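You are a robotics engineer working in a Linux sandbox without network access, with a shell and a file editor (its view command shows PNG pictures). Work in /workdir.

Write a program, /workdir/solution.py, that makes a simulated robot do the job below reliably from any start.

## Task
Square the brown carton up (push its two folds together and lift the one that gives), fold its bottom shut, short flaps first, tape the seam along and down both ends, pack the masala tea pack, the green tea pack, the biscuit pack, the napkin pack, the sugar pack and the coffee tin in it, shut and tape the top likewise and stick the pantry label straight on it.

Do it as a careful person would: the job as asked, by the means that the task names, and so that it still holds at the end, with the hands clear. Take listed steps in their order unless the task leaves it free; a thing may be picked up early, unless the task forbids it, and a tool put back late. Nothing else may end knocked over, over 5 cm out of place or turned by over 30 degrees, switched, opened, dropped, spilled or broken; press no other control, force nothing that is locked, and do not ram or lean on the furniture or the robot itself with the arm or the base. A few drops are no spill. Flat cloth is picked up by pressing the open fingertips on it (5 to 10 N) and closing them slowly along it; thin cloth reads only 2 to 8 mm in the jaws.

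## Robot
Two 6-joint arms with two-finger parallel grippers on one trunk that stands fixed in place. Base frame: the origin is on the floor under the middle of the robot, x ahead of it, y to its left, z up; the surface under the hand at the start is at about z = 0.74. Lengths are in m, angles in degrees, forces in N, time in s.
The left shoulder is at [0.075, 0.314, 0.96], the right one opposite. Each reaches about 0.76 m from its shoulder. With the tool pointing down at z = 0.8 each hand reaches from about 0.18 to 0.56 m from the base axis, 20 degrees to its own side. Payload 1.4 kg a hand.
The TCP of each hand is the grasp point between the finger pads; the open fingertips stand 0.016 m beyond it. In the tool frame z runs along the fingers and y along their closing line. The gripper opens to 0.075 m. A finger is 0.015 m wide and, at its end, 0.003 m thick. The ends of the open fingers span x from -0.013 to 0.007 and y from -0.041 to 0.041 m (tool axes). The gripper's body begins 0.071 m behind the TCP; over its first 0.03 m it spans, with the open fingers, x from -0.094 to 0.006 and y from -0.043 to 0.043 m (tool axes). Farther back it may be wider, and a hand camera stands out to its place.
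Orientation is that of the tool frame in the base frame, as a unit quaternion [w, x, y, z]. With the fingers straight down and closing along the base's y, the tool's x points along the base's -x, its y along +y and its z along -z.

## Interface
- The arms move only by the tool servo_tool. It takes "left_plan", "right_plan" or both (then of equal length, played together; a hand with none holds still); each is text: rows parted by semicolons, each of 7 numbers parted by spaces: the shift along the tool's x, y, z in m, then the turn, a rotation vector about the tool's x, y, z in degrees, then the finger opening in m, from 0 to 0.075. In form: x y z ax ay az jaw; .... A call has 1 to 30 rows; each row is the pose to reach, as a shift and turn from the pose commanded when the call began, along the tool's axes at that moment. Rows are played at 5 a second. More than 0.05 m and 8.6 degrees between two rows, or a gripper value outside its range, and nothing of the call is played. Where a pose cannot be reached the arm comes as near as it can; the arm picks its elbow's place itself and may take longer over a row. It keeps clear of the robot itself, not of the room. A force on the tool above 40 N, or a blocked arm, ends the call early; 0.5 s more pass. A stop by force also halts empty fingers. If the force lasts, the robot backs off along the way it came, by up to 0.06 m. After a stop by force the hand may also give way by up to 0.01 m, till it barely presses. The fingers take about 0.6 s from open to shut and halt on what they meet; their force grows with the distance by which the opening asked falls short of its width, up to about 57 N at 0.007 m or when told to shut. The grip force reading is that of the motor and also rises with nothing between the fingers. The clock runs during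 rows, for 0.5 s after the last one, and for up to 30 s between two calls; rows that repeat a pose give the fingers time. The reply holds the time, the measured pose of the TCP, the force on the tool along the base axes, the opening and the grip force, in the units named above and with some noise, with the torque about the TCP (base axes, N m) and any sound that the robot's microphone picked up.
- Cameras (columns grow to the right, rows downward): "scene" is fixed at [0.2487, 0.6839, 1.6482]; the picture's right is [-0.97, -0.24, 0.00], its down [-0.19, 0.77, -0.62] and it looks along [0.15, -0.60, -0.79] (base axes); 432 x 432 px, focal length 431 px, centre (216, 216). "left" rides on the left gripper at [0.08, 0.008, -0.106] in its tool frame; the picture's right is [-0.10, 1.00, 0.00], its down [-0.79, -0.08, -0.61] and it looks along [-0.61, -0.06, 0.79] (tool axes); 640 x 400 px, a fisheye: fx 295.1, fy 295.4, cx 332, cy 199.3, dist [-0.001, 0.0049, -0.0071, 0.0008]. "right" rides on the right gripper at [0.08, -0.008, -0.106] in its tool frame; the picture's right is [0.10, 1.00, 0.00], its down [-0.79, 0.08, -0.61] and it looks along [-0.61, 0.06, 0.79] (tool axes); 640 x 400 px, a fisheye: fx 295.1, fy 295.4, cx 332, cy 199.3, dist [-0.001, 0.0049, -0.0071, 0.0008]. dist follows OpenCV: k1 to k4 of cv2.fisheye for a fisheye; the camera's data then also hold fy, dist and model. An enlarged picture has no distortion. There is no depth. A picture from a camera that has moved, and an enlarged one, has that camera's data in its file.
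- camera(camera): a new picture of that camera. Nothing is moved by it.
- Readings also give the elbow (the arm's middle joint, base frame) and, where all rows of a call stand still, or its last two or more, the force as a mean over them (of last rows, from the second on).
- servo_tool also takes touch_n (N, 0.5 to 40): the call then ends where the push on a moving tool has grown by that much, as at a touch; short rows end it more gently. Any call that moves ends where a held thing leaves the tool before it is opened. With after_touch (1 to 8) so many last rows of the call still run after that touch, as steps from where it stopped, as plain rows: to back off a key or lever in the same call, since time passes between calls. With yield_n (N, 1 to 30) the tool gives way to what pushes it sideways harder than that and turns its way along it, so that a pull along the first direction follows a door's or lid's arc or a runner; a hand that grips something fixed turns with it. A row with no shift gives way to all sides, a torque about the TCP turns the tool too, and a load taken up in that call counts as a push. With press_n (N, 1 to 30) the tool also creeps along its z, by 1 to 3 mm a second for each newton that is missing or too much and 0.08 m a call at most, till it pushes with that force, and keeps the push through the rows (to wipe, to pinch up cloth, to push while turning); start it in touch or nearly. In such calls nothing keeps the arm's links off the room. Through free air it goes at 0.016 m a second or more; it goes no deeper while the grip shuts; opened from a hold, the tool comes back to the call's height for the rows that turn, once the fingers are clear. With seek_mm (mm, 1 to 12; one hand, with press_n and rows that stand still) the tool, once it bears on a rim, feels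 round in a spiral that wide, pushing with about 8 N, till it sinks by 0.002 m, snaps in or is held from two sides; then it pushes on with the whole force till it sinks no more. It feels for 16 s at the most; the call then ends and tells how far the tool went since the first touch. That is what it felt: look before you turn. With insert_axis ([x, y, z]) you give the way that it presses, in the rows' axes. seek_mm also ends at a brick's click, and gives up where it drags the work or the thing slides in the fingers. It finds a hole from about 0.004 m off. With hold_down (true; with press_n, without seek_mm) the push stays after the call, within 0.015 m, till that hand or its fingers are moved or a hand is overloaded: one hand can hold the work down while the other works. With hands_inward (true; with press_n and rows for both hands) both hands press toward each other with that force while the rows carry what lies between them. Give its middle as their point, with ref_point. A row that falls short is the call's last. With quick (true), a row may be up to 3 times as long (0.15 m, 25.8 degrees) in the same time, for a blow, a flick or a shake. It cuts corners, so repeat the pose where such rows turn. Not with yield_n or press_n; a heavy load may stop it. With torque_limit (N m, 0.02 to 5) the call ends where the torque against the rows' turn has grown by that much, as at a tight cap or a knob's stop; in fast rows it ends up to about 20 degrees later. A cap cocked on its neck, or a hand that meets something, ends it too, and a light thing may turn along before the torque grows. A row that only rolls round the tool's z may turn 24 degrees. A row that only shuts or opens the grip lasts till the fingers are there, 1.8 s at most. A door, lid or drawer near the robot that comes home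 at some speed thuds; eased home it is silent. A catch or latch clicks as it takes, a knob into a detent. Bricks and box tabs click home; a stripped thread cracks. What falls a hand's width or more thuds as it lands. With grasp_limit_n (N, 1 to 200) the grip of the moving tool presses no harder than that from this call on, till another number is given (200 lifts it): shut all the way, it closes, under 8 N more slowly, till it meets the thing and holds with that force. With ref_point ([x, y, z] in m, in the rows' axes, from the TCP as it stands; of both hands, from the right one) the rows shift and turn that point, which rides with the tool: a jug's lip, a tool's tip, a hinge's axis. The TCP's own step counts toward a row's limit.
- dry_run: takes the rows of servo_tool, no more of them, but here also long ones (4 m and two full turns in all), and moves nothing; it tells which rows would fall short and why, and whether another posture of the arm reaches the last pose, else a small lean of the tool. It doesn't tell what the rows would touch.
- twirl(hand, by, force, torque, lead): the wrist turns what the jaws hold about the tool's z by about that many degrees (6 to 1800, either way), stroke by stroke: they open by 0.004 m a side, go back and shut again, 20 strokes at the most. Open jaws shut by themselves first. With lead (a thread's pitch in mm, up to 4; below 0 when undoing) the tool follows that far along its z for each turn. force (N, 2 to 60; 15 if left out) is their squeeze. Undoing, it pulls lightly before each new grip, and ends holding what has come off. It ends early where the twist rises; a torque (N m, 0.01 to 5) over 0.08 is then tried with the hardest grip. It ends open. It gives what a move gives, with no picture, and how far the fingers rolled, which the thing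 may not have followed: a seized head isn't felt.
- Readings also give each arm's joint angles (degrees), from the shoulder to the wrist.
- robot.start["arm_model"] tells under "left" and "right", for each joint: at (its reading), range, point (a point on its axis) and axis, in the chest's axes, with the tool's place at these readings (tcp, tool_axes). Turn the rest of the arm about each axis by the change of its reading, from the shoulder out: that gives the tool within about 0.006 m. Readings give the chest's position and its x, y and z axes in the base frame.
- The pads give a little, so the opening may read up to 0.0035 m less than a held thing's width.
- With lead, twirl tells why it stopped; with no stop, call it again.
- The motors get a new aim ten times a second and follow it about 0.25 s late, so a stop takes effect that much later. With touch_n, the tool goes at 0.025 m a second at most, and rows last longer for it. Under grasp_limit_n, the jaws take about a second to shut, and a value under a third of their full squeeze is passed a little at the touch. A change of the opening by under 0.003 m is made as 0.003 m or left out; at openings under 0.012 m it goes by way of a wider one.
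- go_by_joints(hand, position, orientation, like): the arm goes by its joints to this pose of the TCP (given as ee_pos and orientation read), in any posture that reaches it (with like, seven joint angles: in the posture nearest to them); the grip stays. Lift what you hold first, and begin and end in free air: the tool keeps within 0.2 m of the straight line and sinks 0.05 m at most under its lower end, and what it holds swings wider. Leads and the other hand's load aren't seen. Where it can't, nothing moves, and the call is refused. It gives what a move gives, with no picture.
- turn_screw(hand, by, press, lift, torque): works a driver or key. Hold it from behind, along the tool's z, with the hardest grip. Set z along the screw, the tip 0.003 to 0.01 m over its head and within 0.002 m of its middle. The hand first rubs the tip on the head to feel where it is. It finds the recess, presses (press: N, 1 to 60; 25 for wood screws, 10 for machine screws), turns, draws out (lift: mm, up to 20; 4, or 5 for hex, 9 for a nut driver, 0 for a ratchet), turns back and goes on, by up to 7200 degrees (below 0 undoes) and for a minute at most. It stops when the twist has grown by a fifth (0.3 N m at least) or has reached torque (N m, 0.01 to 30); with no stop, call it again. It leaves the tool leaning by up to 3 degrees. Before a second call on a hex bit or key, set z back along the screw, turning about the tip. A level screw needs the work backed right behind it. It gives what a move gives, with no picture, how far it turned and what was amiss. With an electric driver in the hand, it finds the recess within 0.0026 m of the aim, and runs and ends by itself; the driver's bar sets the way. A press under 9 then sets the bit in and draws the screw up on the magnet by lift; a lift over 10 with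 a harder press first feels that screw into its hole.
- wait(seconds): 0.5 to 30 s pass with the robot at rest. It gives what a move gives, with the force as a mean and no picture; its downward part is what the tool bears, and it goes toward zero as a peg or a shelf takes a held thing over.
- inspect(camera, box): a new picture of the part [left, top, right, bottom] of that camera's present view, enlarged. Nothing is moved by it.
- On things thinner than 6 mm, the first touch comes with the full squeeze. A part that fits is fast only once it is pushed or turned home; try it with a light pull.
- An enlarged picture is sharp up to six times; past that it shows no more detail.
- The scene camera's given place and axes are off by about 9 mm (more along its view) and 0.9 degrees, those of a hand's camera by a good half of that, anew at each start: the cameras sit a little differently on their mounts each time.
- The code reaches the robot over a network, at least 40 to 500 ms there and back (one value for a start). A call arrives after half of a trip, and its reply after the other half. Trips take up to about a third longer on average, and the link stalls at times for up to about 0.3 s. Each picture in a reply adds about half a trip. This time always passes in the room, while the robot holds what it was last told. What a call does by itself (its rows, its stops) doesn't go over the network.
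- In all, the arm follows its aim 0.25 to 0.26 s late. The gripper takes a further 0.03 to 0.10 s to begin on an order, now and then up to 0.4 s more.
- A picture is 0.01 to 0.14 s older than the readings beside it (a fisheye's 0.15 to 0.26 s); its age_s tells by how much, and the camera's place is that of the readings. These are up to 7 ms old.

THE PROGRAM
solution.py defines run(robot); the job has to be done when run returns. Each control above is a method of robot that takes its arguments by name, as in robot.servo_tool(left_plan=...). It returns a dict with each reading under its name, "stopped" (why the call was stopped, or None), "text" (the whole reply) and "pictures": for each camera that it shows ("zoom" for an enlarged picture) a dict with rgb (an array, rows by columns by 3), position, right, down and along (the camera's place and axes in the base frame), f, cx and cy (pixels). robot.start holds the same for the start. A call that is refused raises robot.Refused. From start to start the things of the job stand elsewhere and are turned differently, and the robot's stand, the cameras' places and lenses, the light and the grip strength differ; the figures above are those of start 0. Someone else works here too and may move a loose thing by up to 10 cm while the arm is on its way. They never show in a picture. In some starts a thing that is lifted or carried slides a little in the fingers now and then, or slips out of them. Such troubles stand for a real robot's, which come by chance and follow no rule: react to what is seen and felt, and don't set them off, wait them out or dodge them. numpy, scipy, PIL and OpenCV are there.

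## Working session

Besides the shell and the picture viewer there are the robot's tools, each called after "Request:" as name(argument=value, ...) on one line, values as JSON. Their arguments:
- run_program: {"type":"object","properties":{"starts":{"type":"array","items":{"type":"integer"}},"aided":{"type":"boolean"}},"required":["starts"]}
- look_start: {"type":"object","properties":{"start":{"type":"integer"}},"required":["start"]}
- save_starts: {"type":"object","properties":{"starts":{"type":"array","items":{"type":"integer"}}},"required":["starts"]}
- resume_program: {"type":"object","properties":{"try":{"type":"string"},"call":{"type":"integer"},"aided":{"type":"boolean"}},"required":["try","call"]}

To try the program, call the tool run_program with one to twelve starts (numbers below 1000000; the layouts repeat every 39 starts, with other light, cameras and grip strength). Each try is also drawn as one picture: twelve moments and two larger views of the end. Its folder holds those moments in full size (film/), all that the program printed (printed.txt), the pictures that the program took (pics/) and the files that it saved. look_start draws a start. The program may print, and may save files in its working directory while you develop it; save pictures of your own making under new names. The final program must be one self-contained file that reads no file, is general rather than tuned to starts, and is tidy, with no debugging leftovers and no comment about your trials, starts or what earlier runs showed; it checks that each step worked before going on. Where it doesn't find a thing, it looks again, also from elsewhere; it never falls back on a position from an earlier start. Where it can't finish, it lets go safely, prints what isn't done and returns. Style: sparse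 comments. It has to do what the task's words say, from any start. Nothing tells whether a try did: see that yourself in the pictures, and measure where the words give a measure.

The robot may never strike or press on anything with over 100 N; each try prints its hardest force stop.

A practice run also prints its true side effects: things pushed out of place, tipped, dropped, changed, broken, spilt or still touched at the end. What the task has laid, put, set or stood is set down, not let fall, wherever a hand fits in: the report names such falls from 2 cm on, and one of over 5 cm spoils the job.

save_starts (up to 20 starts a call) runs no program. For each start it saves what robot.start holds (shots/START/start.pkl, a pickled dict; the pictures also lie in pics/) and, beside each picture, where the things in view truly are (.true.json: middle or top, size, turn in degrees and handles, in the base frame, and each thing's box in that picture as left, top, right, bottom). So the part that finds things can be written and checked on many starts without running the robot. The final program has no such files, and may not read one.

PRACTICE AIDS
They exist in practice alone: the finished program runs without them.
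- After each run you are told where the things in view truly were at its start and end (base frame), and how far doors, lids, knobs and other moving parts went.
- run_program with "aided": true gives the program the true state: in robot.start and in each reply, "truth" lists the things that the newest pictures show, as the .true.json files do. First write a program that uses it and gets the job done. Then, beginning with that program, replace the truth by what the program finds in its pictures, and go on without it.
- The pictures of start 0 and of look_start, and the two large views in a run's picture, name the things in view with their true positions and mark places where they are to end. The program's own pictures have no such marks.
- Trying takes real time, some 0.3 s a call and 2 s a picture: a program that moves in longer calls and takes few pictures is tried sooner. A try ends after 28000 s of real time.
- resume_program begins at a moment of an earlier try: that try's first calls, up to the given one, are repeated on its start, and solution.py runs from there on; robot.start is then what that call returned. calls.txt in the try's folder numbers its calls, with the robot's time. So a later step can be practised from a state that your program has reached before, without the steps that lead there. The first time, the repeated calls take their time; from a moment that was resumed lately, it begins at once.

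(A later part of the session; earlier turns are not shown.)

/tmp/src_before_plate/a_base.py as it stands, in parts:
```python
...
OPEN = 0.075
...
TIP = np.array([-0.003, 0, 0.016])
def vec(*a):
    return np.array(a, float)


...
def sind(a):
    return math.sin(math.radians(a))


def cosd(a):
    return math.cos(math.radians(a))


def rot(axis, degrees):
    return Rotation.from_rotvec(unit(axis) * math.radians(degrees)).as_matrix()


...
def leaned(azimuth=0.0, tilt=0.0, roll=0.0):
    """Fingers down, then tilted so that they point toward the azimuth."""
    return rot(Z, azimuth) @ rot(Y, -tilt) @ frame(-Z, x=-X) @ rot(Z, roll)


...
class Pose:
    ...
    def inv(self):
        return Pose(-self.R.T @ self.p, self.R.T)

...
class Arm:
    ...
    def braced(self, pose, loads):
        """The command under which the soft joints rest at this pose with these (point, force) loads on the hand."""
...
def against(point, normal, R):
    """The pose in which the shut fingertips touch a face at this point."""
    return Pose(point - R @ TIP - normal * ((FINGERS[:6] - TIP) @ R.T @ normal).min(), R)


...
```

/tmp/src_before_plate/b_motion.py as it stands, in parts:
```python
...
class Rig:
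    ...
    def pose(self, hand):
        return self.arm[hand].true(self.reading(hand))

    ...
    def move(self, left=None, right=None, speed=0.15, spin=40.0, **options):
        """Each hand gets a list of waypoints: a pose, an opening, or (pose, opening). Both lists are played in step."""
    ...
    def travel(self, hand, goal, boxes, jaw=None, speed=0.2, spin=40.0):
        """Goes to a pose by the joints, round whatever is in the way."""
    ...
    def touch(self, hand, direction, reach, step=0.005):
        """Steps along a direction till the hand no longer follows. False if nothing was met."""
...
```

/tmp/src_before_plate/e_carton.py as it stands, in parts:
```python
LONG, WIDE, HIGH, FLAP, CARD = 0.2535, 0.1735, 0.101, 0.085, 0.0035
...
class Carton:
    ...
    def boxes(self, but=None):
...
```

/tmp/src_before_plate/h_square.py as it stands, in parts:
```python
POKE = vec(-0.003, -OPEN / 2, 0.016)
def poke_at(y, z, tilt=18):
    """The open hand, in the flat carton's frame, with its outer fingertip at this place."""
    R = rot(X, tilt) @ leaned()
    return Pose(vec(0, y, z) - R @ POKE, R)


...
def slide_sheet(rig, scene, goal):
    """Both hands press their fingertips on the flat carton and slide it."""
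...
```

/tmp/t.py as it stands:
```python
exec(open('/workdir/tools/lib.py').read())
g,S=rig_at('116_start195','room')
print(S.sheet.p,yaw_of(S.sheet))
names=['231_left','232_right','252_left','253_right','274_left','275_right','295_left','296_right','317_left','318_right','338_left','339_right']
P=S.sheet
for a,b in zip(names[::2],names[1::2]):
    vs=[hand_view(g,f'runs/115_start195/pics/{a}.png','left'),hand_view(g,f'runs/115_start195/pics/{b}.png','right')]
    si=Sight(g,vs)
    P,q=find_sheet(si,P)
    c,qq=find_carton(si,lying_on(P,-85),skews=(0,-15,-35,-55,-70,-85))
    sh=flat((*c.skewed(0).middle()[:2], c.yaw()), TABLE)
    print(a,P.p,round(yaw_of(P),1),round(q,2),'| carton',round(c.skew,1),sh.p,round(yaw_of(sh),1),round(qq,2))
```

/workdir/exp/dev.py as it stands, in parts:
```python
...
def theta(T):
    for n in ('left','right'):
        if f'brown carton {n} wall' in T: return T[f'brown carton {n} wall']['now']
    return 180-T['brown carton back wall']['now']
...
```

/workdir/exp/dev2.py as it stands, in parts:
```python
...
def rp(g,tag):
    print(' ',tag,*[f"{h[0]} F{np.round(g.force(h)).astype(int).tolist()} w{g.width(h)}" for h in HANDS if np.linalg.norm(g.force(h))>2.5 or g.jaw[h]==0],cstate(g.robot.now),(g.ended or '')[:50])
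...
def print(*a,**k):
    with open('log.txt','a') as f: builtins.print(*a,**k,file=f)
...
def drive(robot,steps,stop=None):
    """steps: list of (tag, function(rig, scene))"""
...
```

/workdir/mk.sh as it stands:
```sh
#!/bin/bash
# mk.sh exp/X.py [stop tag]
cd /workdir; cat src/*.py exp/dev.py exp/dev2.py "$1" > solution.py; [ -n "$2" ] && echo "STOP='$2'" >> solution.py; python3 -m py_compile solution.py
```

```bash
cd /workdir && sed -i 's/c,qq=find_carton/c,qq=_find_carton/' /tmp/t.py && python3 /tmp/t.py; head -c 600 runs/116_start195/trace.txt; echo; wc -l runs/116_start195/trace.txt; tail -32 runs/116_start195/trace.txt | cut -c1-330; grep -h "poked\|  55 " runs/1[01]*/log.txt | cut -c1-200 | tail -120
```

```text
[0.361 0.043 0.74 ] 1.4675471043224406
231_left [0.364 0.046 0.74 ] 3.2 0.94 | carton -88.9 [0.367 0.044 0.74 ] 2.9 0.96
252_left [0.366 0.066 0.74 ] 3.2 0.95 | carton -89.0 [0.366 0.064 0.74 ] 3.2 0.96
274_left [0.359 0.073 0.74 ] 5.5 0.94 | carton -87.9 [0.364 0.077 0.74 ] 3.2 0.95
295_left [0.366 0.096 0.74 ] 3.0 0.95 | carton -88.3 [0.366 0.097 0.74 ] 3.4 0.96
317_left [0.37  0.143 0.74 ] 2.3 0.95 | carton -88.6 [0.369 0.148 0.74 ] 2.4 0.98
338_left [0.37 0.16 0.74] 1.4 0.95 | carton -89.0 [0.37  0.162 0.74 ] 1.2 0.97
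1 t3 survey>travel l[309,460,1009]F[3,3,2]w75 M [0.385, -0.116, 0.747] rv [0, 0, 15] th 2 
2 t7 survey>travel r[311,-461,1009]F[2,-3,2]w75 M [0.385, -0.115, 0.747] rv [0, 0, 15] th 2 
3 t11 survey>travel l[239,-10,1079]F[0,0,0]w75 M [0.385, -0.116, 0.747] rv [0, 0, 15] th 2 
5 t13 survey>travel l[250,-39,1111]F[-2,4,-5]w75 M [0.385, -0.116, 0.747] rv [0, 0, 15] th 2 
7 t15 survey>travel l[401,-21,1081]F[-5,5,-6]w75 M [0.385, -0.116, 0.747] rv [0, 0, 15] th 2 
9 t20 survey>travel l[370,118,899]F[2,-2,0]w75 M [0.385, -0.116, 0.747] rv [0, 0, 15] th 2 
11 t24 survey>travel l[231,241,1018]F[-2,0,-
198 runs/116_start195/trace.txt
207 t346 clear>put l[477,230,817]F[2,0,-1]w58 M [0.359, -0.042, 0.746] rv [0, 0, -1] th 2 
208 t350 rest>travel l[310,462,1009]F[1,1,0]w75 M [0.359, -0.042, 0.747] rv [0, 0, -1] th 2 
209 t354 look_round>travel l[250,-37,1111]F[-3,5,-6]w75 M [0.36, -0.042, 0.747] rv [0, 0, -1] th 2 
211 t356 look_round>travel l[400,-21,1080]F[4,-5,4]w75 M [0.359, -0.042, 0.747] rv [0, 0, 0] th 2 
213 t359 look_round>travel l[229,239,1020]F[2,-1,3]w75 M [0.359, -0.042, 0.747] rv [0, 0, -1] th 2 
215 t362 look_round>travel l[307,459,1008]F[-2,-4,-2]w75 M [0.359, -0.042, 0.747] rv [0, 0, -1] th 2 
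217 t367 look_round>travel r[250,40,1111]F[1,-1,-1]w75 M [0.359, -0.042, 0.747] rv [0, 0, -1] th 2 
219 t369 look_round>travel r[396,18,1084]F[3,3,4]w75 M [0.359, -0.042, 0.747] rv [0, 0, -1] th 2 
221 t372 look_round>travel r[234,-237,1021]F[2,2,3]w75 M [0.36, -0.042, 0.747] rv [0, 0, -1] th 2 
223 t375 look_round>travel r[307,-457,1009]F[-1,3,-2]w75 M [0.359, -0.042, 0.747] rv [0, 0, -1] th 2 
226 t381 overview>travel l[236,55,903]F[3,-2,1]w75 M [0.36, -0.042, 0.747] rv [0, 0, 0] th 2 
227 t384 overview>travel r[314,-79,964]F[2,0,0]w75 M [0.36, -0.042, 0.747] rv [0, 0, -1] th 2 
230 t389 fold_open>travel l[354,190,794]F[-3,0,1]w27 M [0.359, -0.042, 0.747] rv [0, 0, -1] th 2 
231 t391 fold_open>travel r[364,-244,815]F[0,1,2]w75 M [0.359, -0.042, 0.747] rv [0, 0, -1] th 2 
232 t392 square_up>fold_open l[353,191,769]F[1,0,1]w0 M [0.359, -0.042, 0.747] rv [0, 0, -1] th 2 
233 t394 square_up>fold_open l[354,190,755]F[-4,1,7]w0 M [0.359, -0.042, 0.747] rv [0, 0, -1] th 2 
234 t395 square_up>fold_open r[364,-245,783]F[1,0,2]w75 M [0.359, -0.042, 0.747] rv [0, 0, -1] th 2 
235 t396 fold_open>touch r[363,-245,778]F[1,0,1]w75 M [0.359, -0.042, 0.747] rv [0, 0, -1] th 2 
236 t397 fold_open>touch r[363,-245,773]F[0,0,0]w75 M [0.359, -0.042, 0.747] rv [0, 0, -1] th 2 
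237 t398 fold_open>touch r[363,-245,768]F[-2,0,0]w75 M [0.359, -0.042, 0.747] rv [0, 0, -1] th 2 
238 t398 fold_open>touch r[363,-246,768]F[0,0,4]w74 M [0.359, -0.042, 0.747] rv [0, 0, -1] th 2 
239 t399 fold_open>touch r[363,-246,768]F[-1,-1,9]w74 M [0.359, -0.042, 0.747] rv [0, 0, -1] th 2 
240 t401 square_up>fold_open r[360,-246,777]F[0,0,-2]w75 M [0.359, -0.042, 0.747] rv [0, 0, -1] th 2 
241 t403 square_up>fold_open r[360,-205,776]F[2,-5,1]w75 M [0.359, -0.034, 0.747] rv [0, 0, -1] th 2 
242 t404 square_up>fold_open r[360,-205,781]F[0,-8,-1]w75 M [0.359, -0.033, 0.748] rv [0, 0, -1] th 2 
243 t408 square_up>fold_open r[360,-139,896]F[-3,-7,3]w75 M [0.36, -0.001, 0.809] rv [0, 0, 0] th 50 
244 t410 square_up>fold_open r[358,3,932]F[0,-1,12]w74 M [0.36, 0.07, 0.828] rv [1, 0, -1] th 106 
245 t413 square_up>fold_open l[357,356,943]F[-2,-3,-1]w0 M [0.361, 0.075, 0.824] rv [0, 0, -1] th 108 
246 t415 square_up>fold_open r[356,60,888]F[-3,-5,8]w75 M [0.36, 0.084, 0.804] rv [0, 0, 0] th 135 
248 t450 square_up>fold_open r[356,-87,963]F[-1,0,-2]w75 M [0.36, 0.03, 0.828] rv [0, 0, 0] th 93 
249 t456 overview>travel l[184,133,1048]F[1,0,1]w74 M [0.36, 0.03, 0.828] rv [0, 0, 0] th 93 
250 t458 overview>travel r[251,-103,978]F[2,0,1]w75 M [0.36, 0.03, 0.828] rv [0, 0, 0] th 93 
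  poked l F[-1, 2, 5] w0.0 r F[3, -8, -1] w0.075 M [0.4, -0.033, 0.748] rv [0, 0, -1] th 2  
  55 [-0.00118936 -0.21067946  0.13461742] -0.108 l F[0, 3, 4] w0.0 r F[-6, -7, 3] w0.075 M [0.401, 0.0, 0.809] rv [0, 0, -1] th 50  
  poked l F[-1, 3, 5] w0.0 r F[0, -8, 0] w0.075 M [0.356, -0.14, 0.749] rv [-1, 0, 1] th 2  
  55 [-0.00064778 -0.21230216  0.13466783] -0.108 l F[-1, 4, 6] w0.0 r F[0, -5, 3] w0.075 M [0.356, -0.107, 0.809] rv [0, 0, 0] th 50  
  poked l F[-1, 4, 8] w0.0 r F[1, -7, -2] w0.0749 M [0.346, -0.047, 0.749] rv [-1, 0, -8] th 2  
  55 [-0.00024786 -0.24759416  0.13165341] -0.111 l F[-1, 7, 8] w0.0 r F[-2, -12, 2] w0.0749 M [0.347, -0.031, 0.806] rv [-17, 1, -8] th 2  
  poked l F[-1, 3, 8] w0.0 r F[2, -6, -2] w0.0749 M [0.351, -0.027, 0.748] rv [0, 0, -6] th 2  
  55 [-0.00140299 -0.24491537  0.13236941] -0.109 l F[0, 7, 9] w0.0 r F[-2, -13, 1] w0.0749 M [0.352, -0.009, 0.807] rv [-17, 1, -7] th 2  
  poked l F[-2, 0, 5] w0.0 M [0.351, -0.024, 0.747] rv [0, 0, -7] th 2  
  55 [ 0.00721581 -0.15945425  0.13548541] -0.090 l F[-1, 0, 5] w0.0 r F[-4, -3, -1] w0.0749 M [0.351, -0.024, 0.747] rv [0, 0, -7] th 2  
  poked l F[-2, 2, 5] w0.0 r F[0, -7, -2] w0.0749 M [0.352, -0.002, 0.748] rv [-1, 0, -6] th 2  
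  55 [ 0.00106131 -0.2097338   0.13724435] -0.107 l F[0, 2, 4] w0.0 r F[-1, -6, 2] w0.0749 M [0.357, 0.031, 0.81] rv [0, 0, -6] th 51  
  poked l F[-3, 4, 6] w0.0 r F[0, -8, -1] w0.0751 M [0.366, -0.133, 0.749] rv [-1, 0, 2] th 2  
  55 [ 0.00110872 -0.21488811  0.1348075 ] -0.107 l F[-2, 3, 6] w0.0 r F[0, -6, 4] w0.0751 M [0.363, -0.102, 0.809] rv [0, 0, 2] th 50  
  poked l F[-1, 2, 6] w0.0 r F[-1, -8, 0] w0.0751 M [0.364, -0.132, 0.749] rv [0, 0, -1] th 2  
  55 [-0.00161752 -0.21462642  0.13258209] -0.108 l F[0, 3, 6] w0.0 r F[1, -8, 3] w0.0751 M [0.364, -0.1, 0.809] rv [0, 0, -1] th 50  
  poked l F[-2, 4, 6] w0.0 r F[-2, -7, 0] w0.075 M [0.376, -0.135, 0.749] rv [0, 0, -2] th 3  
  55 [-0.00187199 -0.21487963  0.12984865] -0.106 l F[-1, 3, 5] w0.0 r F[3, -7, 5] w0.075 M [0.375, -0.104, 0.807] rv [0, 0, -2] th 48  
  poked l F[-2, 2, 4] w0.0 r F[-2, -7, -2] w0.075 M [0.37, -0.131, 0.748] rv [0, 0, -2] th 2  
  55 [-0.00146699 -0.20917699  0.13197026] -0.106 l F[0, 5, 6] w0.0 r F[-2, -6, 3] w0.075 M [0.373, -0.094, 0.807] rv [0, 0, -2] th 48  
  poked l F[-1, 2, 5] w0.0 r F[-3, -7, 0] w0.075 M [0.384, -0.148, 0.749] rv [-1, 0, -1] th 2  
  55 [-0.00077112 -0.21410696  0.13359704] -0.110 l F[1, 4, 4] w0.0 r F[-2, -6, 4] w0.075 M [0.384, -0.115, 0.809] rv [0, 0, -2] th 50  
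  poked l F[-1, 2, 6] w0.0 r F[0, -7, -2] w0.0751 M [0.364, -0.126, 0.749] rv [0, 0, 1] th 2  
  55 [ 0.00148037 -0.21104971  0.13358295] -0.105 l F[-2, 4, 6] w0.0 r F[0, -6, 3] w0.0751 M [0.364, -0.094, 0.809] rv [0, 0, 1] th 50  
  poked l F[-1, 0, 5] w0.0 r F[-3, -6, 0] w0.075 M [0.374, -0.131, 0.747] rv [0, 0, 0] th 2  
  55 [-0.00189641 -0.21476239  0.12764536] -0.106 l F[-1, 4, 5] w0.0 r F[-2, -8, 4] w0.075 M [0.373, -0.102, 0.806] rv [0, 0, 0] th 47  
  poked l F[-1, 4, 6] w0.0 r F[0, -8, -3] w0.075 M [0.372, -0.135, 0.749] rv [-1, 0, 0] th 2  
  55 [ 7.62762543e-05 -2.12106871e-01  1.33405649e-01] -0.108 l F[0, 4, 5] w0.0 r F[-1, -7, 3] w0.075 M [0.372, -0.102, 0.809] rv [0, 0, 0] th 50  
  poked l F[0, 3, 6] w0.0 r F[-3, -4, 0] w0.075 M [0.365, -0.137, 0.748] rv [0, 0, 0] th 2  
  55 [ 0.00069368 -0.21376609  0.13169195] -0.108 l F[-1, 5, 6] w0.0 r F[0, -7, 3] w0.075 M [0.365, -0.104, 0.808] rv [0, 0, 0] th 49  
  poked l F[-2, 3, 6] w0.0 r F[-1, -8, 0] w0.075 M [0.364, -0.136, 0.749] rv [0, 0, 3] th 3  
  55 [ 0.00035557 -0.21587412  0.13250383] -0.109 l F[-1, 4, 5] w0.0 r F[-1, -7, 5] w0.075 M [0.362, -0.104, 0.809] rv [0, 0, 3] th 49  
  poked l F[-1, 3, 6] w0.0 r F[-3, -8, 0] w0.075 M [0.371, -0.135, 0.749] rv [0, 0, 3] th 2  
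  55 [ 0.0018998  -0.21535111  0.13429452] -0.108 l F[-1, 3, 6] w0.0 r F[0, -8, 4] w0.0748 M [0.369, -0.103, 0.809] rv [0, 0, 3] th 50  
  poked l F[-2, 3, 5] w0.0 r F[1, -9, 0] w0.075 M [0.362, -0.132, 0.748] rv [0, 0, -2] th 2  
  55 [-0.00138611 -0.21077149  0.13286085] -0.106 l F[-1, 4, 5] w0.0 r F[-2, -6, 2] w0.075 M [0.363, -0.099, 0.809] rv [0, 0, -2] th 50  
  poked l F[-1, 2, 5] w0.0 r F[1, -8, 0] w0.075 M [0.361, -0.016, 0.748] rv [0, 0, -3] th 2  
  55 [-0.00156769 -0.21158742  0.13419395] -0.106 l F[-2, 4, 7] w0.0 r F[-2, -7, 3] w0.075 M [0.363, 0.017, 0.809] rv [0, 0, -3] th 50  
  poked l F[-2, 2, 5] w0.0 r F[-1, -8, -1] w0.0751 M [0.369, -0.115, 0.747] rv [0, 0, -6] th 2  
  55 [ 0.00049284 -0.2145025   0.13190898] -0.108 l F[-1, 2, 5] w0.0 r F[-1, -6, 3] w0.0751 M [0.374, -0.085, 0.808] rv [0, 0, -6] th 49  
  poked l F[-3, 3, 6] w0.0 r F[1, -7, 0] w0.075 M [0.386, -0.104, 0.748] rv [0, 0, 2] th 2  
  55 [ 0.00182411 -0.21438829  0.13456213] -0.109 l F[-2, 3, 4] w0.0 r F[-4, -6, 2] w0.075 M [0.385, -0.072, 0.809] rv [0, 0, 3] th 50  
  poked l F[0, 3, 6] w0.0 r F[1, -7, 0] w0.075 M [0.371, -0.138, 0.75] rv [-1, 0, 2] th 2  
  55 [-0.00164303 -0.21151545  0.13294321] -0.108 l F[-2, 4, 5] w0.0 r F[3, -6, 4] w0.075 M [0.369, -0.104, 0.809] rv [0, 0, 1] th 50  
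  poked l F[2, 4, 4] w0.0003 r F[0, -7, 0] w0.0749 M [0.356, -0.016, 0.748] rv [-1, 0, -7] th 2  
  55 [ 0.00284337 -0.2121785   0.13428134] -0.108 l F[0, 3, 6] w0.0 r F[0, -8, 3] w0.0749 M [0.362, 0.018, 0.809] rv [0, 0, -6] th 49  
  poked l F[-2, 2, 7] w0.0 r F[0, -7, 0] w0.0752 M [0.355, -0.13, 0.749] rv [0, 0, 1] th 3  
  55 [ 0.00043415 -0.21721508  0.13298556] -0.110 l F[0, 3, 6] w0.0 r F[-2, -8, 3] w0.0752 M [0.353, -0.098, 0.809] rv [0, 0, 1] th 49  
  poked l F[-1, 3, 6] w0.0 r F[2, -9, -2] w0.075 M [0.364, -0.109, 0.749] rv [0, 0, 3] th 3  
  55 [ 0.00053111 -0.21485172  0.1342494 ] -0.108 l F[-1, 3, 7] w0.0 r F[1, -7, 4] w0.075 M [0.363, -0.077, 0.809] rv [0, 0, 3] th 50  
  poked l F[-1, 3, 6] w0.0 r F[3, -7, -1] w0.0751 M [0.38, -0.132, 0.748] rv [0, 0, 2] th 2  
  55 [ 0.00542675 -0.2197155   0.12861085] -0.109 l F[-1, 4, 7] w0.0 r F[-2, -8, 4] w0.0751 M [0.377, -0.101, 0.806] rv [0, 0, 3] th 47  
  poked l F[-2, 2, 6] w0.0 r F[-2, -6, -2] w0.0751 M [0.37, -0.115, 0.748] rv [0, 0, -5] th 3  
  55 [ 0.00035829 -0.21538329  0.13175339] -0.108 l F[0, 3, 4] w0.0 r F[-4, -8, 3] w0.0751 M [0.372, -0.084, 0.808] rv [0, 0, -5] th 48  
  poked l F[-2, 2, 6] w0.0 r F[1, -7, -2] w0.0749 M [0.348, -0.021, 0.749] rv [-1, 0, -6] th 2  
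  55 [-0.00079836 -0.21627505  0.13391974] -0.109 l F[-1, 1, 6] w0.0 r F[3, -6, 5] w0.0749 M [0.353, 0.01, 0.808] rv [0, 0, -5] th 49  
  poked l F[-1, 3, 5] w0.0 r F[0, -7, -2] w0.075 M [0.355, -0.111, 0.748] rv [0, 0, 2] th 3  
  55 [ 0.0011801  -0.21231365  0.13469436] -0.107 l F[-1, 4, 6] w0.0 r F[0, -7, 2] w0.075 M [0.354, -0.078, 0.81] rv [0, 0, 2] th 50  
  poked l F[-1, 3, 8] w0.0004 r F[-3, -8, 0] w0.075 M [0.367, -0.057, 0.748] rv [0, 0, 0] th 2  
  55 [ 0.00024104 -0.21532218  0.13215515] -0.109 l F[-1, 4, 6] w0.0 r F[0, -8, 5] w0.075 M [0.368, -0.025, 0.808] rv [0, 0, 0] th 49  
  poked l F[-2, 2, 6] w0.0 r F[-1, -7, -1] w0.0749 M [0.378, -0.13, 0.749] rv [0, 0, 2] th 3  
  55 [ 0.00174631 -0.21403846  0.13225936] -0.108 l F[-2, 4, 7] w0.0 r F[-1, -7, 2] w0.0749 M [0.376, -0.097, 0.809] rv [0, 0, 2] th 49  
  poked l F[-2, 4, 8] w0.0 r F[-2, -7, 0] w0.0751 M [0.381, -0.133, 0.75] rv [-1, 0, 4] th 3  
  55 [-2.26426920e-05 -2.12327687e-01  1.34878779e-01] -0.106 l F[0, 3, 5] w0.0 r F[3, -8, 5] w0.0751 M [0.377, -0.101, 0.81] rv [0, 0, 4] th 51  
  poked l F[-1, 6, 6] w0.0 r F[-4, -6, 0] w0.0751 M [0.371, -0.111, 0.748] rv [0, 0, -7] th 2  
  55 [ 9.40470664e-05 -2.07641236e-01  1.30947200e-01] -0.106 l F[-1, 6, 7] w0.0 r F[-5, -6, 3] w0.0751 M [0.375, -0.077, 0.808] rv [0, 0, -6] th 48  
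  poked l F[-2, 2, 6] w0.0 r F[2, -7, -2] w0.0749 M [0.363, -0.039, 0.748] rv [0, 0, 1] th 2  
  55 [ 0.00236489 -0.21753968  0.13343434] -0.107 l F[-1, 3, 6] w0.0 r F[-1, -7, 4] w0.0749 M [0.363, -0.008, 0.808] rv [0, 0, 1] th 48  
  poked l F[0, 3, 7] w0.0 r F[0, -8, -2] w0.075 M [0.363, -0.105, 0.748] rv [0, 0, -1] th 2  
  55 [ 1.00189491e-04 -2.15693485e-01  1.33232341e-01] -0.108 l F[-1, 3, 6] w0.0 r F[-2, -7, 2] w0.075 M [0.365, -0.073, 0.809] rv [0, 0, 0] th 49  
  poked l F[-1, 4, 7] w0.0 r F[-3, -8, 0] w0.075 M [0.369, -0.137, 0.75] rv [-1, 0, 1] th 2  
  55 [-0.0004351  -0.21309398  0.13435788] -0.108 l F[-2, 5, 6] w0.0 r F[1, -6, 2] w0.075 M [0.368, -0.104, 0.809] rv [0, 0, 0] th 50  
  poked l F[-1, 4, 6] w0.0 r F[0, -8, -1] w0.075 M [0.366, -0.126, 0.749] rv [-1, 0, 1] th 2  
  55 [ 0.00056734 -0.21236462  0.13486224] -0.107 l F[0, 4, 4] w0.0 r F[3, -8, 7] w0.075 M [0.365, -0.093, 0.809] rv [0, 0, 1] th 50  
  poked l F[-1, 4, 6] w0.0 r F[0, -8, -1] w0.0752 M [0.359, -0.033, 0.748] rv [0, 0, -1] th 2  
  55 [-2.09802020e-04 -2.14178547e-01  1.34008673e-01] -0.108 l F[0, 3, 7] w0.0 r F[-3, -7, 3] w0.0752 M [0.36, -0.001, 0.809] rv [0, 0, 0] th 50  
```

```bash
cd /workdir; grep -l "rv \[-1[0-9], .*th 2" runs/*/log.txt; cat exp/full.py; sed -n 120,200p exp/dev.py
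```

```text
runs/104_start45/log.txt
TAGS='room square stands bshort flaps strip1 half strip2 side upright packed tshort top strip3 half2 strip4 gun label end'.split()
STAGES=[(t,(lambda g,S,n=n,f=f: attempt(g,S,n,globals().get(f.__name__,f)))) for t,(n,f) in zip(TAGS,STEPS)]
STOP=None
def run(robot):
    drive(robot,STAGES,stop=STOP)
```

```bash
cd /workdir && cat exp/dev2.py | cut -c1-260; grep -n "def leaned" -A8 src/a_base.py; grep -n "^TIP\|^FINGERS\|STIFFNESS =" src/a_base.py
```

```text
# ---- dev layer 2: logging robot, state snapshots
import time
def freeze(v):
    if isinstance(v,dict): return {k:freeze(x) for k,x in v.items()}
    if isinstance(v,(list,tuple)): return type(v)(freeze(x) for x in v)
    if type(v).__name__ in globals() and isinstance(globals()[type(v).__name__],type) and hasattr(v,'__dict__'):
        return {'__c':type(v).__name__,**{k:freeze(x) for k,x in v.__dict__.items() if k not in('robot','rig') and not callable(x)}}
    return v
def thaw(v):
        d={k:thaw(x) for k,x in v.items() if k!='__c'}
        if '__c' not in v: return d
        o=object.__new__(globals()[v['__c']]); o.__dict__.update(d); return o
    if isinstance(v,(list,tuple)): return type(v)(thaw(x) for x in v)
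    return v
class Spy:
    def __init__(s,robot): s.r=robot; s.start=robot.start; s.T=dict(truth(robot.start)); s.now=dict(s.T); s.n=0; s.t0=time.time()
    def __getattr__(s,k):
        f=getattr(s.r,k)
        if k=='Refused' or not callable(f): return f
        def call(**a):
            r=f(**a); s.n+=1; s.now=truth(r); s.T.update(s.now); return r
        return call
def mark(g,tag,*state):
    """snapshot for resuming: resume at the printed call"""
    g.wait(0.5) if hasattr(g,'wait') else setattr(g,'last',g.robot.wait(seconds=0.5))
    pickle.dump((g.last['clock'],g.robot.n,freeze((g,)+state)),open(f'mark_{tag}.pkl','wb'))
    print(f'[{tag} call {g.robot.n} t={g.last["clock"]:.0f} real {time.time()-g.robot.t0:.0f}]')
def restore(robot,run,tag):
    c,n,st=pickle.load(open(f'/workdir/runs/{run}/mark_{tag}.pkl','rb')); st=thaw(st); g=st[0]
    g.__dict__.setdefault('weight',dict.fromkeys(HANDS)); g.heard=''
    st[1].__dict__.setdefault('creased',[]); st[1].__dict__.setdefault('found',None)
    old={h:g.reading(h) for h in HANDS}; g.robot=Spy(robot); g.robot.n=n; g.last=robot.start
    d=max(np.linalg.norm(g.reading(h).p-old[h].p) for h in HANDS)
    if d>0.002: print('RESUME MISMATCH',d)
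    return st
def keepviews(g,tag,views):
    pickle.dump((freeze(views),dict(g.robot.T),g.grey,dict(g.robot.now)),open(f'views_{tag}.pkl','wb'))
def off(P,Q,per=360): return f"{np.round((P.p-Q.p)[:2]*1000).astype(int).tolist()} {wrap(yaw_of(P)-yaw_of(Q),per):.1f}"
def true_sheet(T):
    P=carton_pose({n:t for n,t in T.items()})[0]; return Pose([*P.p[:2],TABLE],rot(Z,yaw_of(P)))
def scene_errors(S,T):
    t=T['pantry label']; o=['label '+off(S.label,Pose(t['centre'],rot(Z,t['yaw']+90)),180),'gun '+off(S.gun,gun_truth(T))]
    if S.sheet is not None: o.append('sheet '+off(S.sheet,true_sheet(T),180))
    o+=[n[:3]+' '+off(P,Pose(T[n]['centre'],rot(Z,T[n]['yaw'])),180 if 'tin' not in n else .01) for n,P in S.goods.items()]
    print(' | '.join(o))
Rig=_Rig
def rp(g,tag):
    print(' ',tag,*[f"{h[0]} F{np.round(g.force(h)).astype(int).tolist()} w{g.width(h)}" for h in HANDS if np.linalg.norm(g.force(h))>2.5 or g.jaw[h]==0],cstate(g.robot.now),(g.ended or '')[:50])
def true_good(g,n):
    t=g.robot.T[n]; return Pose(t['centre'],rot(Z,t['yaw']))
def traced(name,say):
    f=globals()[name]
    def w(*a,**k):
        r=f(*a,**k); s=hasattr(a[0],'robot') and _safe(say)(r,*a,**k)
        if s: print(f't{a[0].last["clock"]:.0f} c{a[0].robot.n} {name}',s,(a[0].ended or '')[:60])
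        return r
    globals()[name]=w
def carton_err(g,C):
    try: M,th=carton_mid(g.robot.now)
    except Exception: return 'unseen'
    y=M.R[:,1]; z=M.R[:,0]*np.sign(M.R[:,0]@C.pose.R[:,2]); y=y*np.sign(y@C.pose.R[:,1]); e=M.R@vec(0,-cosd(th),sind(th)); x=cross(y,z); e*=np.sign(e@x)
    return f"at {np.round(C.middle(),3).tolist()} yaw {C.yaw():.1f} err {np.round(1000*(C.middle()-M.p)).astype(int).tolist()} {wrap(C.yaw()-math.degrees(math.atan2(-y[0],y[1])),180):.1f} skew {C.skew:.1f}/{math.degrees(math.asin(e@y)):.1f} {[round(v) for v in
LOOKS=[]
_find_carton=find_carton
def find_carton(sight,guess,**k):
    r=_find_carton(sight,guess,**k); LOOKS.append(r[1])
    pickle.dump(freeze((sight.views,sight.grey,guess,k,r,SPY[0].now)),open(f'carton_{SPY[0].n:04d}.pkl','wb')); return r
SPY=[]
_si=Spy.__init__
def _init(s,robot): _si(s,robot); SPY[:]=[s]
Spy.__init__=_init
per=lambda n: .01 if n==TIN else 180
traced('see_good',lambda r,g,S,n,h: f"{n[:3]} {r} err {off(S.goods[n],true_good(g,n),per(n))}")
traced('pick',lambda r,g,S,n,h,way: f"{n[:3]} {h} {way} {r is not None} w {g.width(h)} inhand {np.round(1000*(g.pose(h).inv()@true_good(g,n).p)).astype(int).tolist()} believed {r and np.round(1000*r.inv().p).astype(int).tolist()}")
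traced('put',lambda r,g,S,n,h,grip,goal: f"{n[:3]} {r} {np.round(goal.p,3).tolist()} err {off(goal,true_good(g,n),per(n))}")
traced('drag',lambda r,g,S,n,h,R,goal: f"{n[:3]} {h} err {off(goal,true_good(g,n),per(n))}")
traced('see_sheet',lambda r,g,S: f"{np.round(r.p[:2],3).tolist()} {yaw_of(r):.0f} err {off(r,true_sheet(g.robot.now))}")
traced('see_carton',lambda r,g,S,*a,**k: f"q{max(LOOKS[-1-len(a):]):.2f} "+carton_err(g,r))
def _und(r,g,S): scene_errors(S,g.robot.T); return str(r)
traced('undisturbed',_und)
def grip_truth(g):
    return gun_full(g,g.robot.T).inv()@g.pose('right')
def gs(g,S,tag,grip,file='log.txt'):
    s=''
    if 'red tape gun' in g.robot.now:
        G=gun_full(g,g.robot.now); P=G.inv()@g.pose('right')
        s=f"a{math.degrees(math.atan2(P.R[0,2],-P.R[2,2])):.0f} tcp{np.round(1000*P.p).astype(int).tolist()}"
        try:
            O=Pose(carton_mid(g.robot.T)[0].p+HIGH/2*Z,S.carton.pose.R); s+=f" true{np.round(1000*(O.inv()@(G@ROLLER))).astype(int).tolist()} C{np.round(1000*O.p).astype(int).tolist()}"
        except Exception: pass
    with open(file,'a') as f: builtins.print(' ',tag,s,'F',np.round(g.force('right')).astype(int).tolist(),' '.join(str(v) for k,v in g.last.items() if 'sound' in k or 'heard' in k),(g.ended or '')[:90],file=f)
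traced('grasp_gun',lambda r,g,S,grip,*a: f"{r} w {g.width('right')} gun {np.round(S.gun.p,3).tolist()} {yaw_of(S.gun):.0f} err {off(S.gun,gun_truth(g.robot.T))}")
import traceback,builtins
_play=Rig.play
def _logged(g,rows,**k):
    r=_play(g,rows,**k)
    with open('trace.txt','a') as f: builtins.print(g.robot.n,f"t{g.last['clock']:.0f}",'>'.join([s.name for s in traceback.extract_stack()[-6:-2] if s.name not in('w','<lambda>')][-2:]),*[f"{h[0]}{np.round(1000*g.pose(h).p).astype(int).tolist()}F{np.round(g.f
    if r: print(f'STOP c{g.robot.n}',[f.name for f in traceback.extract_stack()[-5:-2]],r.replace('approached as far as the arm can','')[:170],[g.joints(h).round().astype(int).tolist() for h in rows])
    return r
Rig.play=_logged
def print(*a,**k):
    with open('log.txt','a') as f: builtins.print(*a,**k,file=f)
def resumed(robot):
    s=robot.start; best=None
    for f in sorted(glob.glob(f'/workdir/runs/*_start{start_no()}/marks.txt'),reverse=True):
        for line in open(f):
            tag,call,clock,*p=line.split()
            d=abs(float(clock)-s['clock'])*.002+np.abs(np.array(p,float)-(s['left_ee_pos']+s['right_ee_pos'])).max()
            if best is None or d<best[0]-2e-4: best=(d,f.split('/')[-2],tag)
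    print('resume',best); return best[2],restore(robot,*best[1:])
_mark=mark
def mark(g,tag,*state):
    _mark(g,tag,*state)
    with open('marks.txt','a') as f: builtins.print(tag,g.robot.n,g.last['clock'],*g.last['left_ee_pos'],*g.last['right_ee_pos'],file=f)
_calibrate=calibrate
def calibrate(g,views,touches=()):
    if touches and SPY: pickle.dump(freeze((g,views,touches,g.robot.T)),open('stock.pkl','wb'))
    return _calibrate(g,views,touches)
def drive(robot,steps,stop=None):
    """steps: list of (tag, function(rig, scene))"""
    tag='stock'
    try:
        if robot.start.get('clock'): tag,(g,S)=resumed(robot)
        else:
            g=Rig(Spy(robot)); S=take_stock(g); scene_errors(S,g.robot.T); mark(g,'stock',S)
        tags=['stock']+[t for t,_ in steps]
        for tag,f in steps[tags.index(tag):]:
            f(g,S); mark(g,tag,S)
            if tag==stop: break
        builtins.print('ok',tag)
    except Exception as e:
        print([(f.name,f.line[:60]) for f in traceback.extract_tb(e.__traceback__)[-3:]],repr(e)); builtins.print('FAILED',tag,repr(e)[:150])
def good_in(g,S,n):
    t=g.robot.now.get(n)
    if not t: return 'unseen'
    try: M=carton_mid(g.robot.T)[0]; p=S.carton.pose.R.T@(np.array(t['centre'])-M.p)
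    except Exception: return 'nocarton'
    return f"in{np.round(1000*p[:2]).astype(int).tolist()} h{1000*(t['centre'][2]-GOODS[n][1][2]/2-TABLE-FLOOR):.0f} yaw{wrap(t['yaw']+90-S.carton.yaw(),180):.0f} tilt{t.get('tilt','')}"
traced('stow',lambda r,g,S,n,grip: f"{n[:3]} {r} "+' | '.join(f'{m[:3]} {good_in(g,S,m)}' for m in list(SLOTS)[:list(SLOTS).index(n)+1]))
def ls(g,tag,pic=None):
    t=g.robot.now.get('pantry label')
    print(' ',tag,t and (t['centre'],t['yaw'],t['tilt'],t['size'],t['foot_top_z'],'inhand',np.round(1000*(g.pose('right').inv()@t['centre'])).astype(int).tolist()),*[f"{h[0]} F{np.round(g.force(h)).astype(int).tolist()} w{g.width(h)}" for h in HANDS],[v for k,
    if pic is not None:
        v=View(g.robot.start['pictures']['scene']) if 'scene' in g.robot.start.get('pictures',{}) else View(g.robot.camera(camera='scene')['pictures']['scene'])
        c=v.project(pic[None])[0]; r=42; g.robot.inspect(camera='scene',box=[int(c[0]-r),int(c[1]-r),int(c[0]+r),int(c[1]+r)])
def snap(g,hand='left',r=70):
    g.look(hand); v=View(g.robot.camera(camera='scene')['pictures']['scene']); c=v.project((g.pose(hand).p+.08*Z)[None])[0]
    g.robot.inspect(camera='scene',box=[int(c[0]-r),int(c[1]-r),int(c[0]+r),int(c[1]+r)])
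def _safe(f):
    def w(*a,**k):
        try: return f(*a,**k)
        except (KeyError,IndexError,ValueError,TypeError): return 'n/a'
    return w
for _n in ('scene_errors','grip_truth','good_in','ls','gs','rp'): globals()[_n]=_safe(globals()[_n])
def gun_state(P): return 'ABCD'[int(np.argmax([R[2]@P.R[2] for R in GUN_RESTS]))]
def _gt(g):
    t=g.robot.now.get('red tape gun') or g.robot.T['red tape gun']; return f"truth {t['centre']} yaw {t['yaw']} tilt {t.get('tilt')} handle {t['handles'][0]}"
traced('search_gun',lambda r,g,S: f"{gun_state(S.gun)} mid {np.round(S.gun@vec(-.037,-.0095,0),3).tolist()} {yaw_of(S.gun):.0f} q{GUNQ[-1]:.2f} {_gt(g)}")
traced('plan_recovery',lambda r,g,S: 'PULL' if r is None else f"{gun_state(S.gun)} -> {np.round(r[2].p[:2],3).tolist()} {yaw_of(r[2]):.0f} tip {r[3]} grip {r[0].p[0]:.3f} aside {angle(r[0].R,r[1].R):.0f}")
GUNQ=[]
_find_gun=find_gun
def find_gun(*a,**k):
    r=_find_gun(*a,**k); GUNQ.append(r[1]); return r
64:def leaned(azimuth=0.0, tilt=0.0, roll=0.0):
65-    """Fingers down, then tilted so that they point toward the azimuth."""
66-    return rot(Z, azimuth) @ rot(Y, -tilt) @ frame(-Z, x=-X) @ rot(Z, roll)
67-
68-
69-def skew(v):
70-    return np.cross(np.eye(3), np.asarray(v)[..., None, :])
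71-
72-
18:TIP = np.array([-0.003, 0, 0.016])
103:    STIFFNESS = vec(80, 80, 80, 10, 10, 10)
214:FINGERS = finger_points(0.0)
```

```bash
cd /workdir && cp -r src /tmp/src_before_square && cat > exp/pop.py <<'E'
def pop_try(rig,scene,height,lift=0.006,first=9,btilt=-35):
    slide_sheet(rig,scene,STATION[0]); sheet=scene.sheet
    pivot, floor = -LONG / 2, 0.0
    def backing(y, z, tilt=btilt):
        return against(sheet @ vec(0, y, z), Z, sheet.R @ rot(X, tilt) @ leaned())
    def poking(y, z, tilt=18, push=0.0, press=0.0):
        at = sheet @ poke_at(y, z, tilt)
        return rig.arm['right'].braced(at, [(at @ POKE, -push * sheet.R[:, 1]), (at @ (POKE + OPEN * Y), press * Z)])
    def tip():
        return sheet.inv() @ (rig.pose('right') @ POKE)
    def say(t):
        rp(rig,f"{t} tip {np.round(1000*(tip()-floor*Z),1)[1:]} left {np.round(1000*(sheet.inv()@(rig.pose('left')@TIP)),1)[1:]} thx {theta(rig.robot.now)}")
    def swung(a, firm=1.0, away=0.0):
        depth, tilt = np.interp(a, (10, 45), (-0.004, 0.015)), np.interp(a, (12, 45), (18, 12))
        push = np.interp(a, (20, 30, 45, 65, 100, 104, 135), (15, 13, 8, 4.5, 4, 2, 1))
        press = np.interp(a, (12, 30, 85, 100, 104, 135), (0, 1, 3, 6, 8, 5))
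        y = pivot - WIDE * cosd(a) + depth * min(0.2, cosd(a) / sind(a)) - CARD / 2 * (a > 45)
        return poking(y - away, floor + CARD + WIDE * sind(a) - depth + away, tilt, firm * push, firm * press)
    print('TRY',height,lift,first)
    rig.travel('left', backing(0.141, 0.04), scene.boxes(), jaw=0.0)
    rig.travel('right', poking(-0.318, 0.045), scene.boxes(), jaw=OPEN)
    rig.move(left=backing(0.141, 0.012), speed=0.06)
    rig.move(left=backing(0.141, -0.009), speed=0.04)
    rig.move(right=poking(-0.318, 0.014), speed=0.06)
    rig.touch('right', -Z, 0.04); say('table')
    floor = min(tip()[2], 0.003) - 0.0008
    rig.move(right=poking(-0.318, floor + height + 0.002), speed=0.03); say('up')
    sag = floor + height - tip()[2]
    rig.move(right=poking(-0.258, floor + height + 0.002 + sag), speed=0.04); say('in')
    pivot = tip()[1] + WIDE - 0.003
    rig.move(right=poking(tip()[1], floor + height + lift, 18, first), speed=0.06); say('poked')
    for a in (12,20):
        rig.move(right=swung(a), speed=0.06); say(a)
        if theta(rig.robot.now)>5: break
    ok=theta(rig.robot.now)>5
    rig.move(right=[swung(12, 0.3), swung(3, 0), swung(3, 0, 0.03)], speed=0.08); say('back')
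    rig.move(left=backing(0.15, 0.05))
    return ok
STATION=[]
def pops(g,S):
    STATION.append(S.sheet)
    for h in HEIGHTS:
        pop_try(g,S,*h)
HEIGHTS=[(0.004,),(0.006,),(0.016,),(0.008,),(0.014,),(0.012,),(0.010,)]
STOP=None
def run(robot):
    drive(robot,[('room',make_room),('pop',pops)])
E
./mk.sh exp/pop.py
```

```text
(no output)
```

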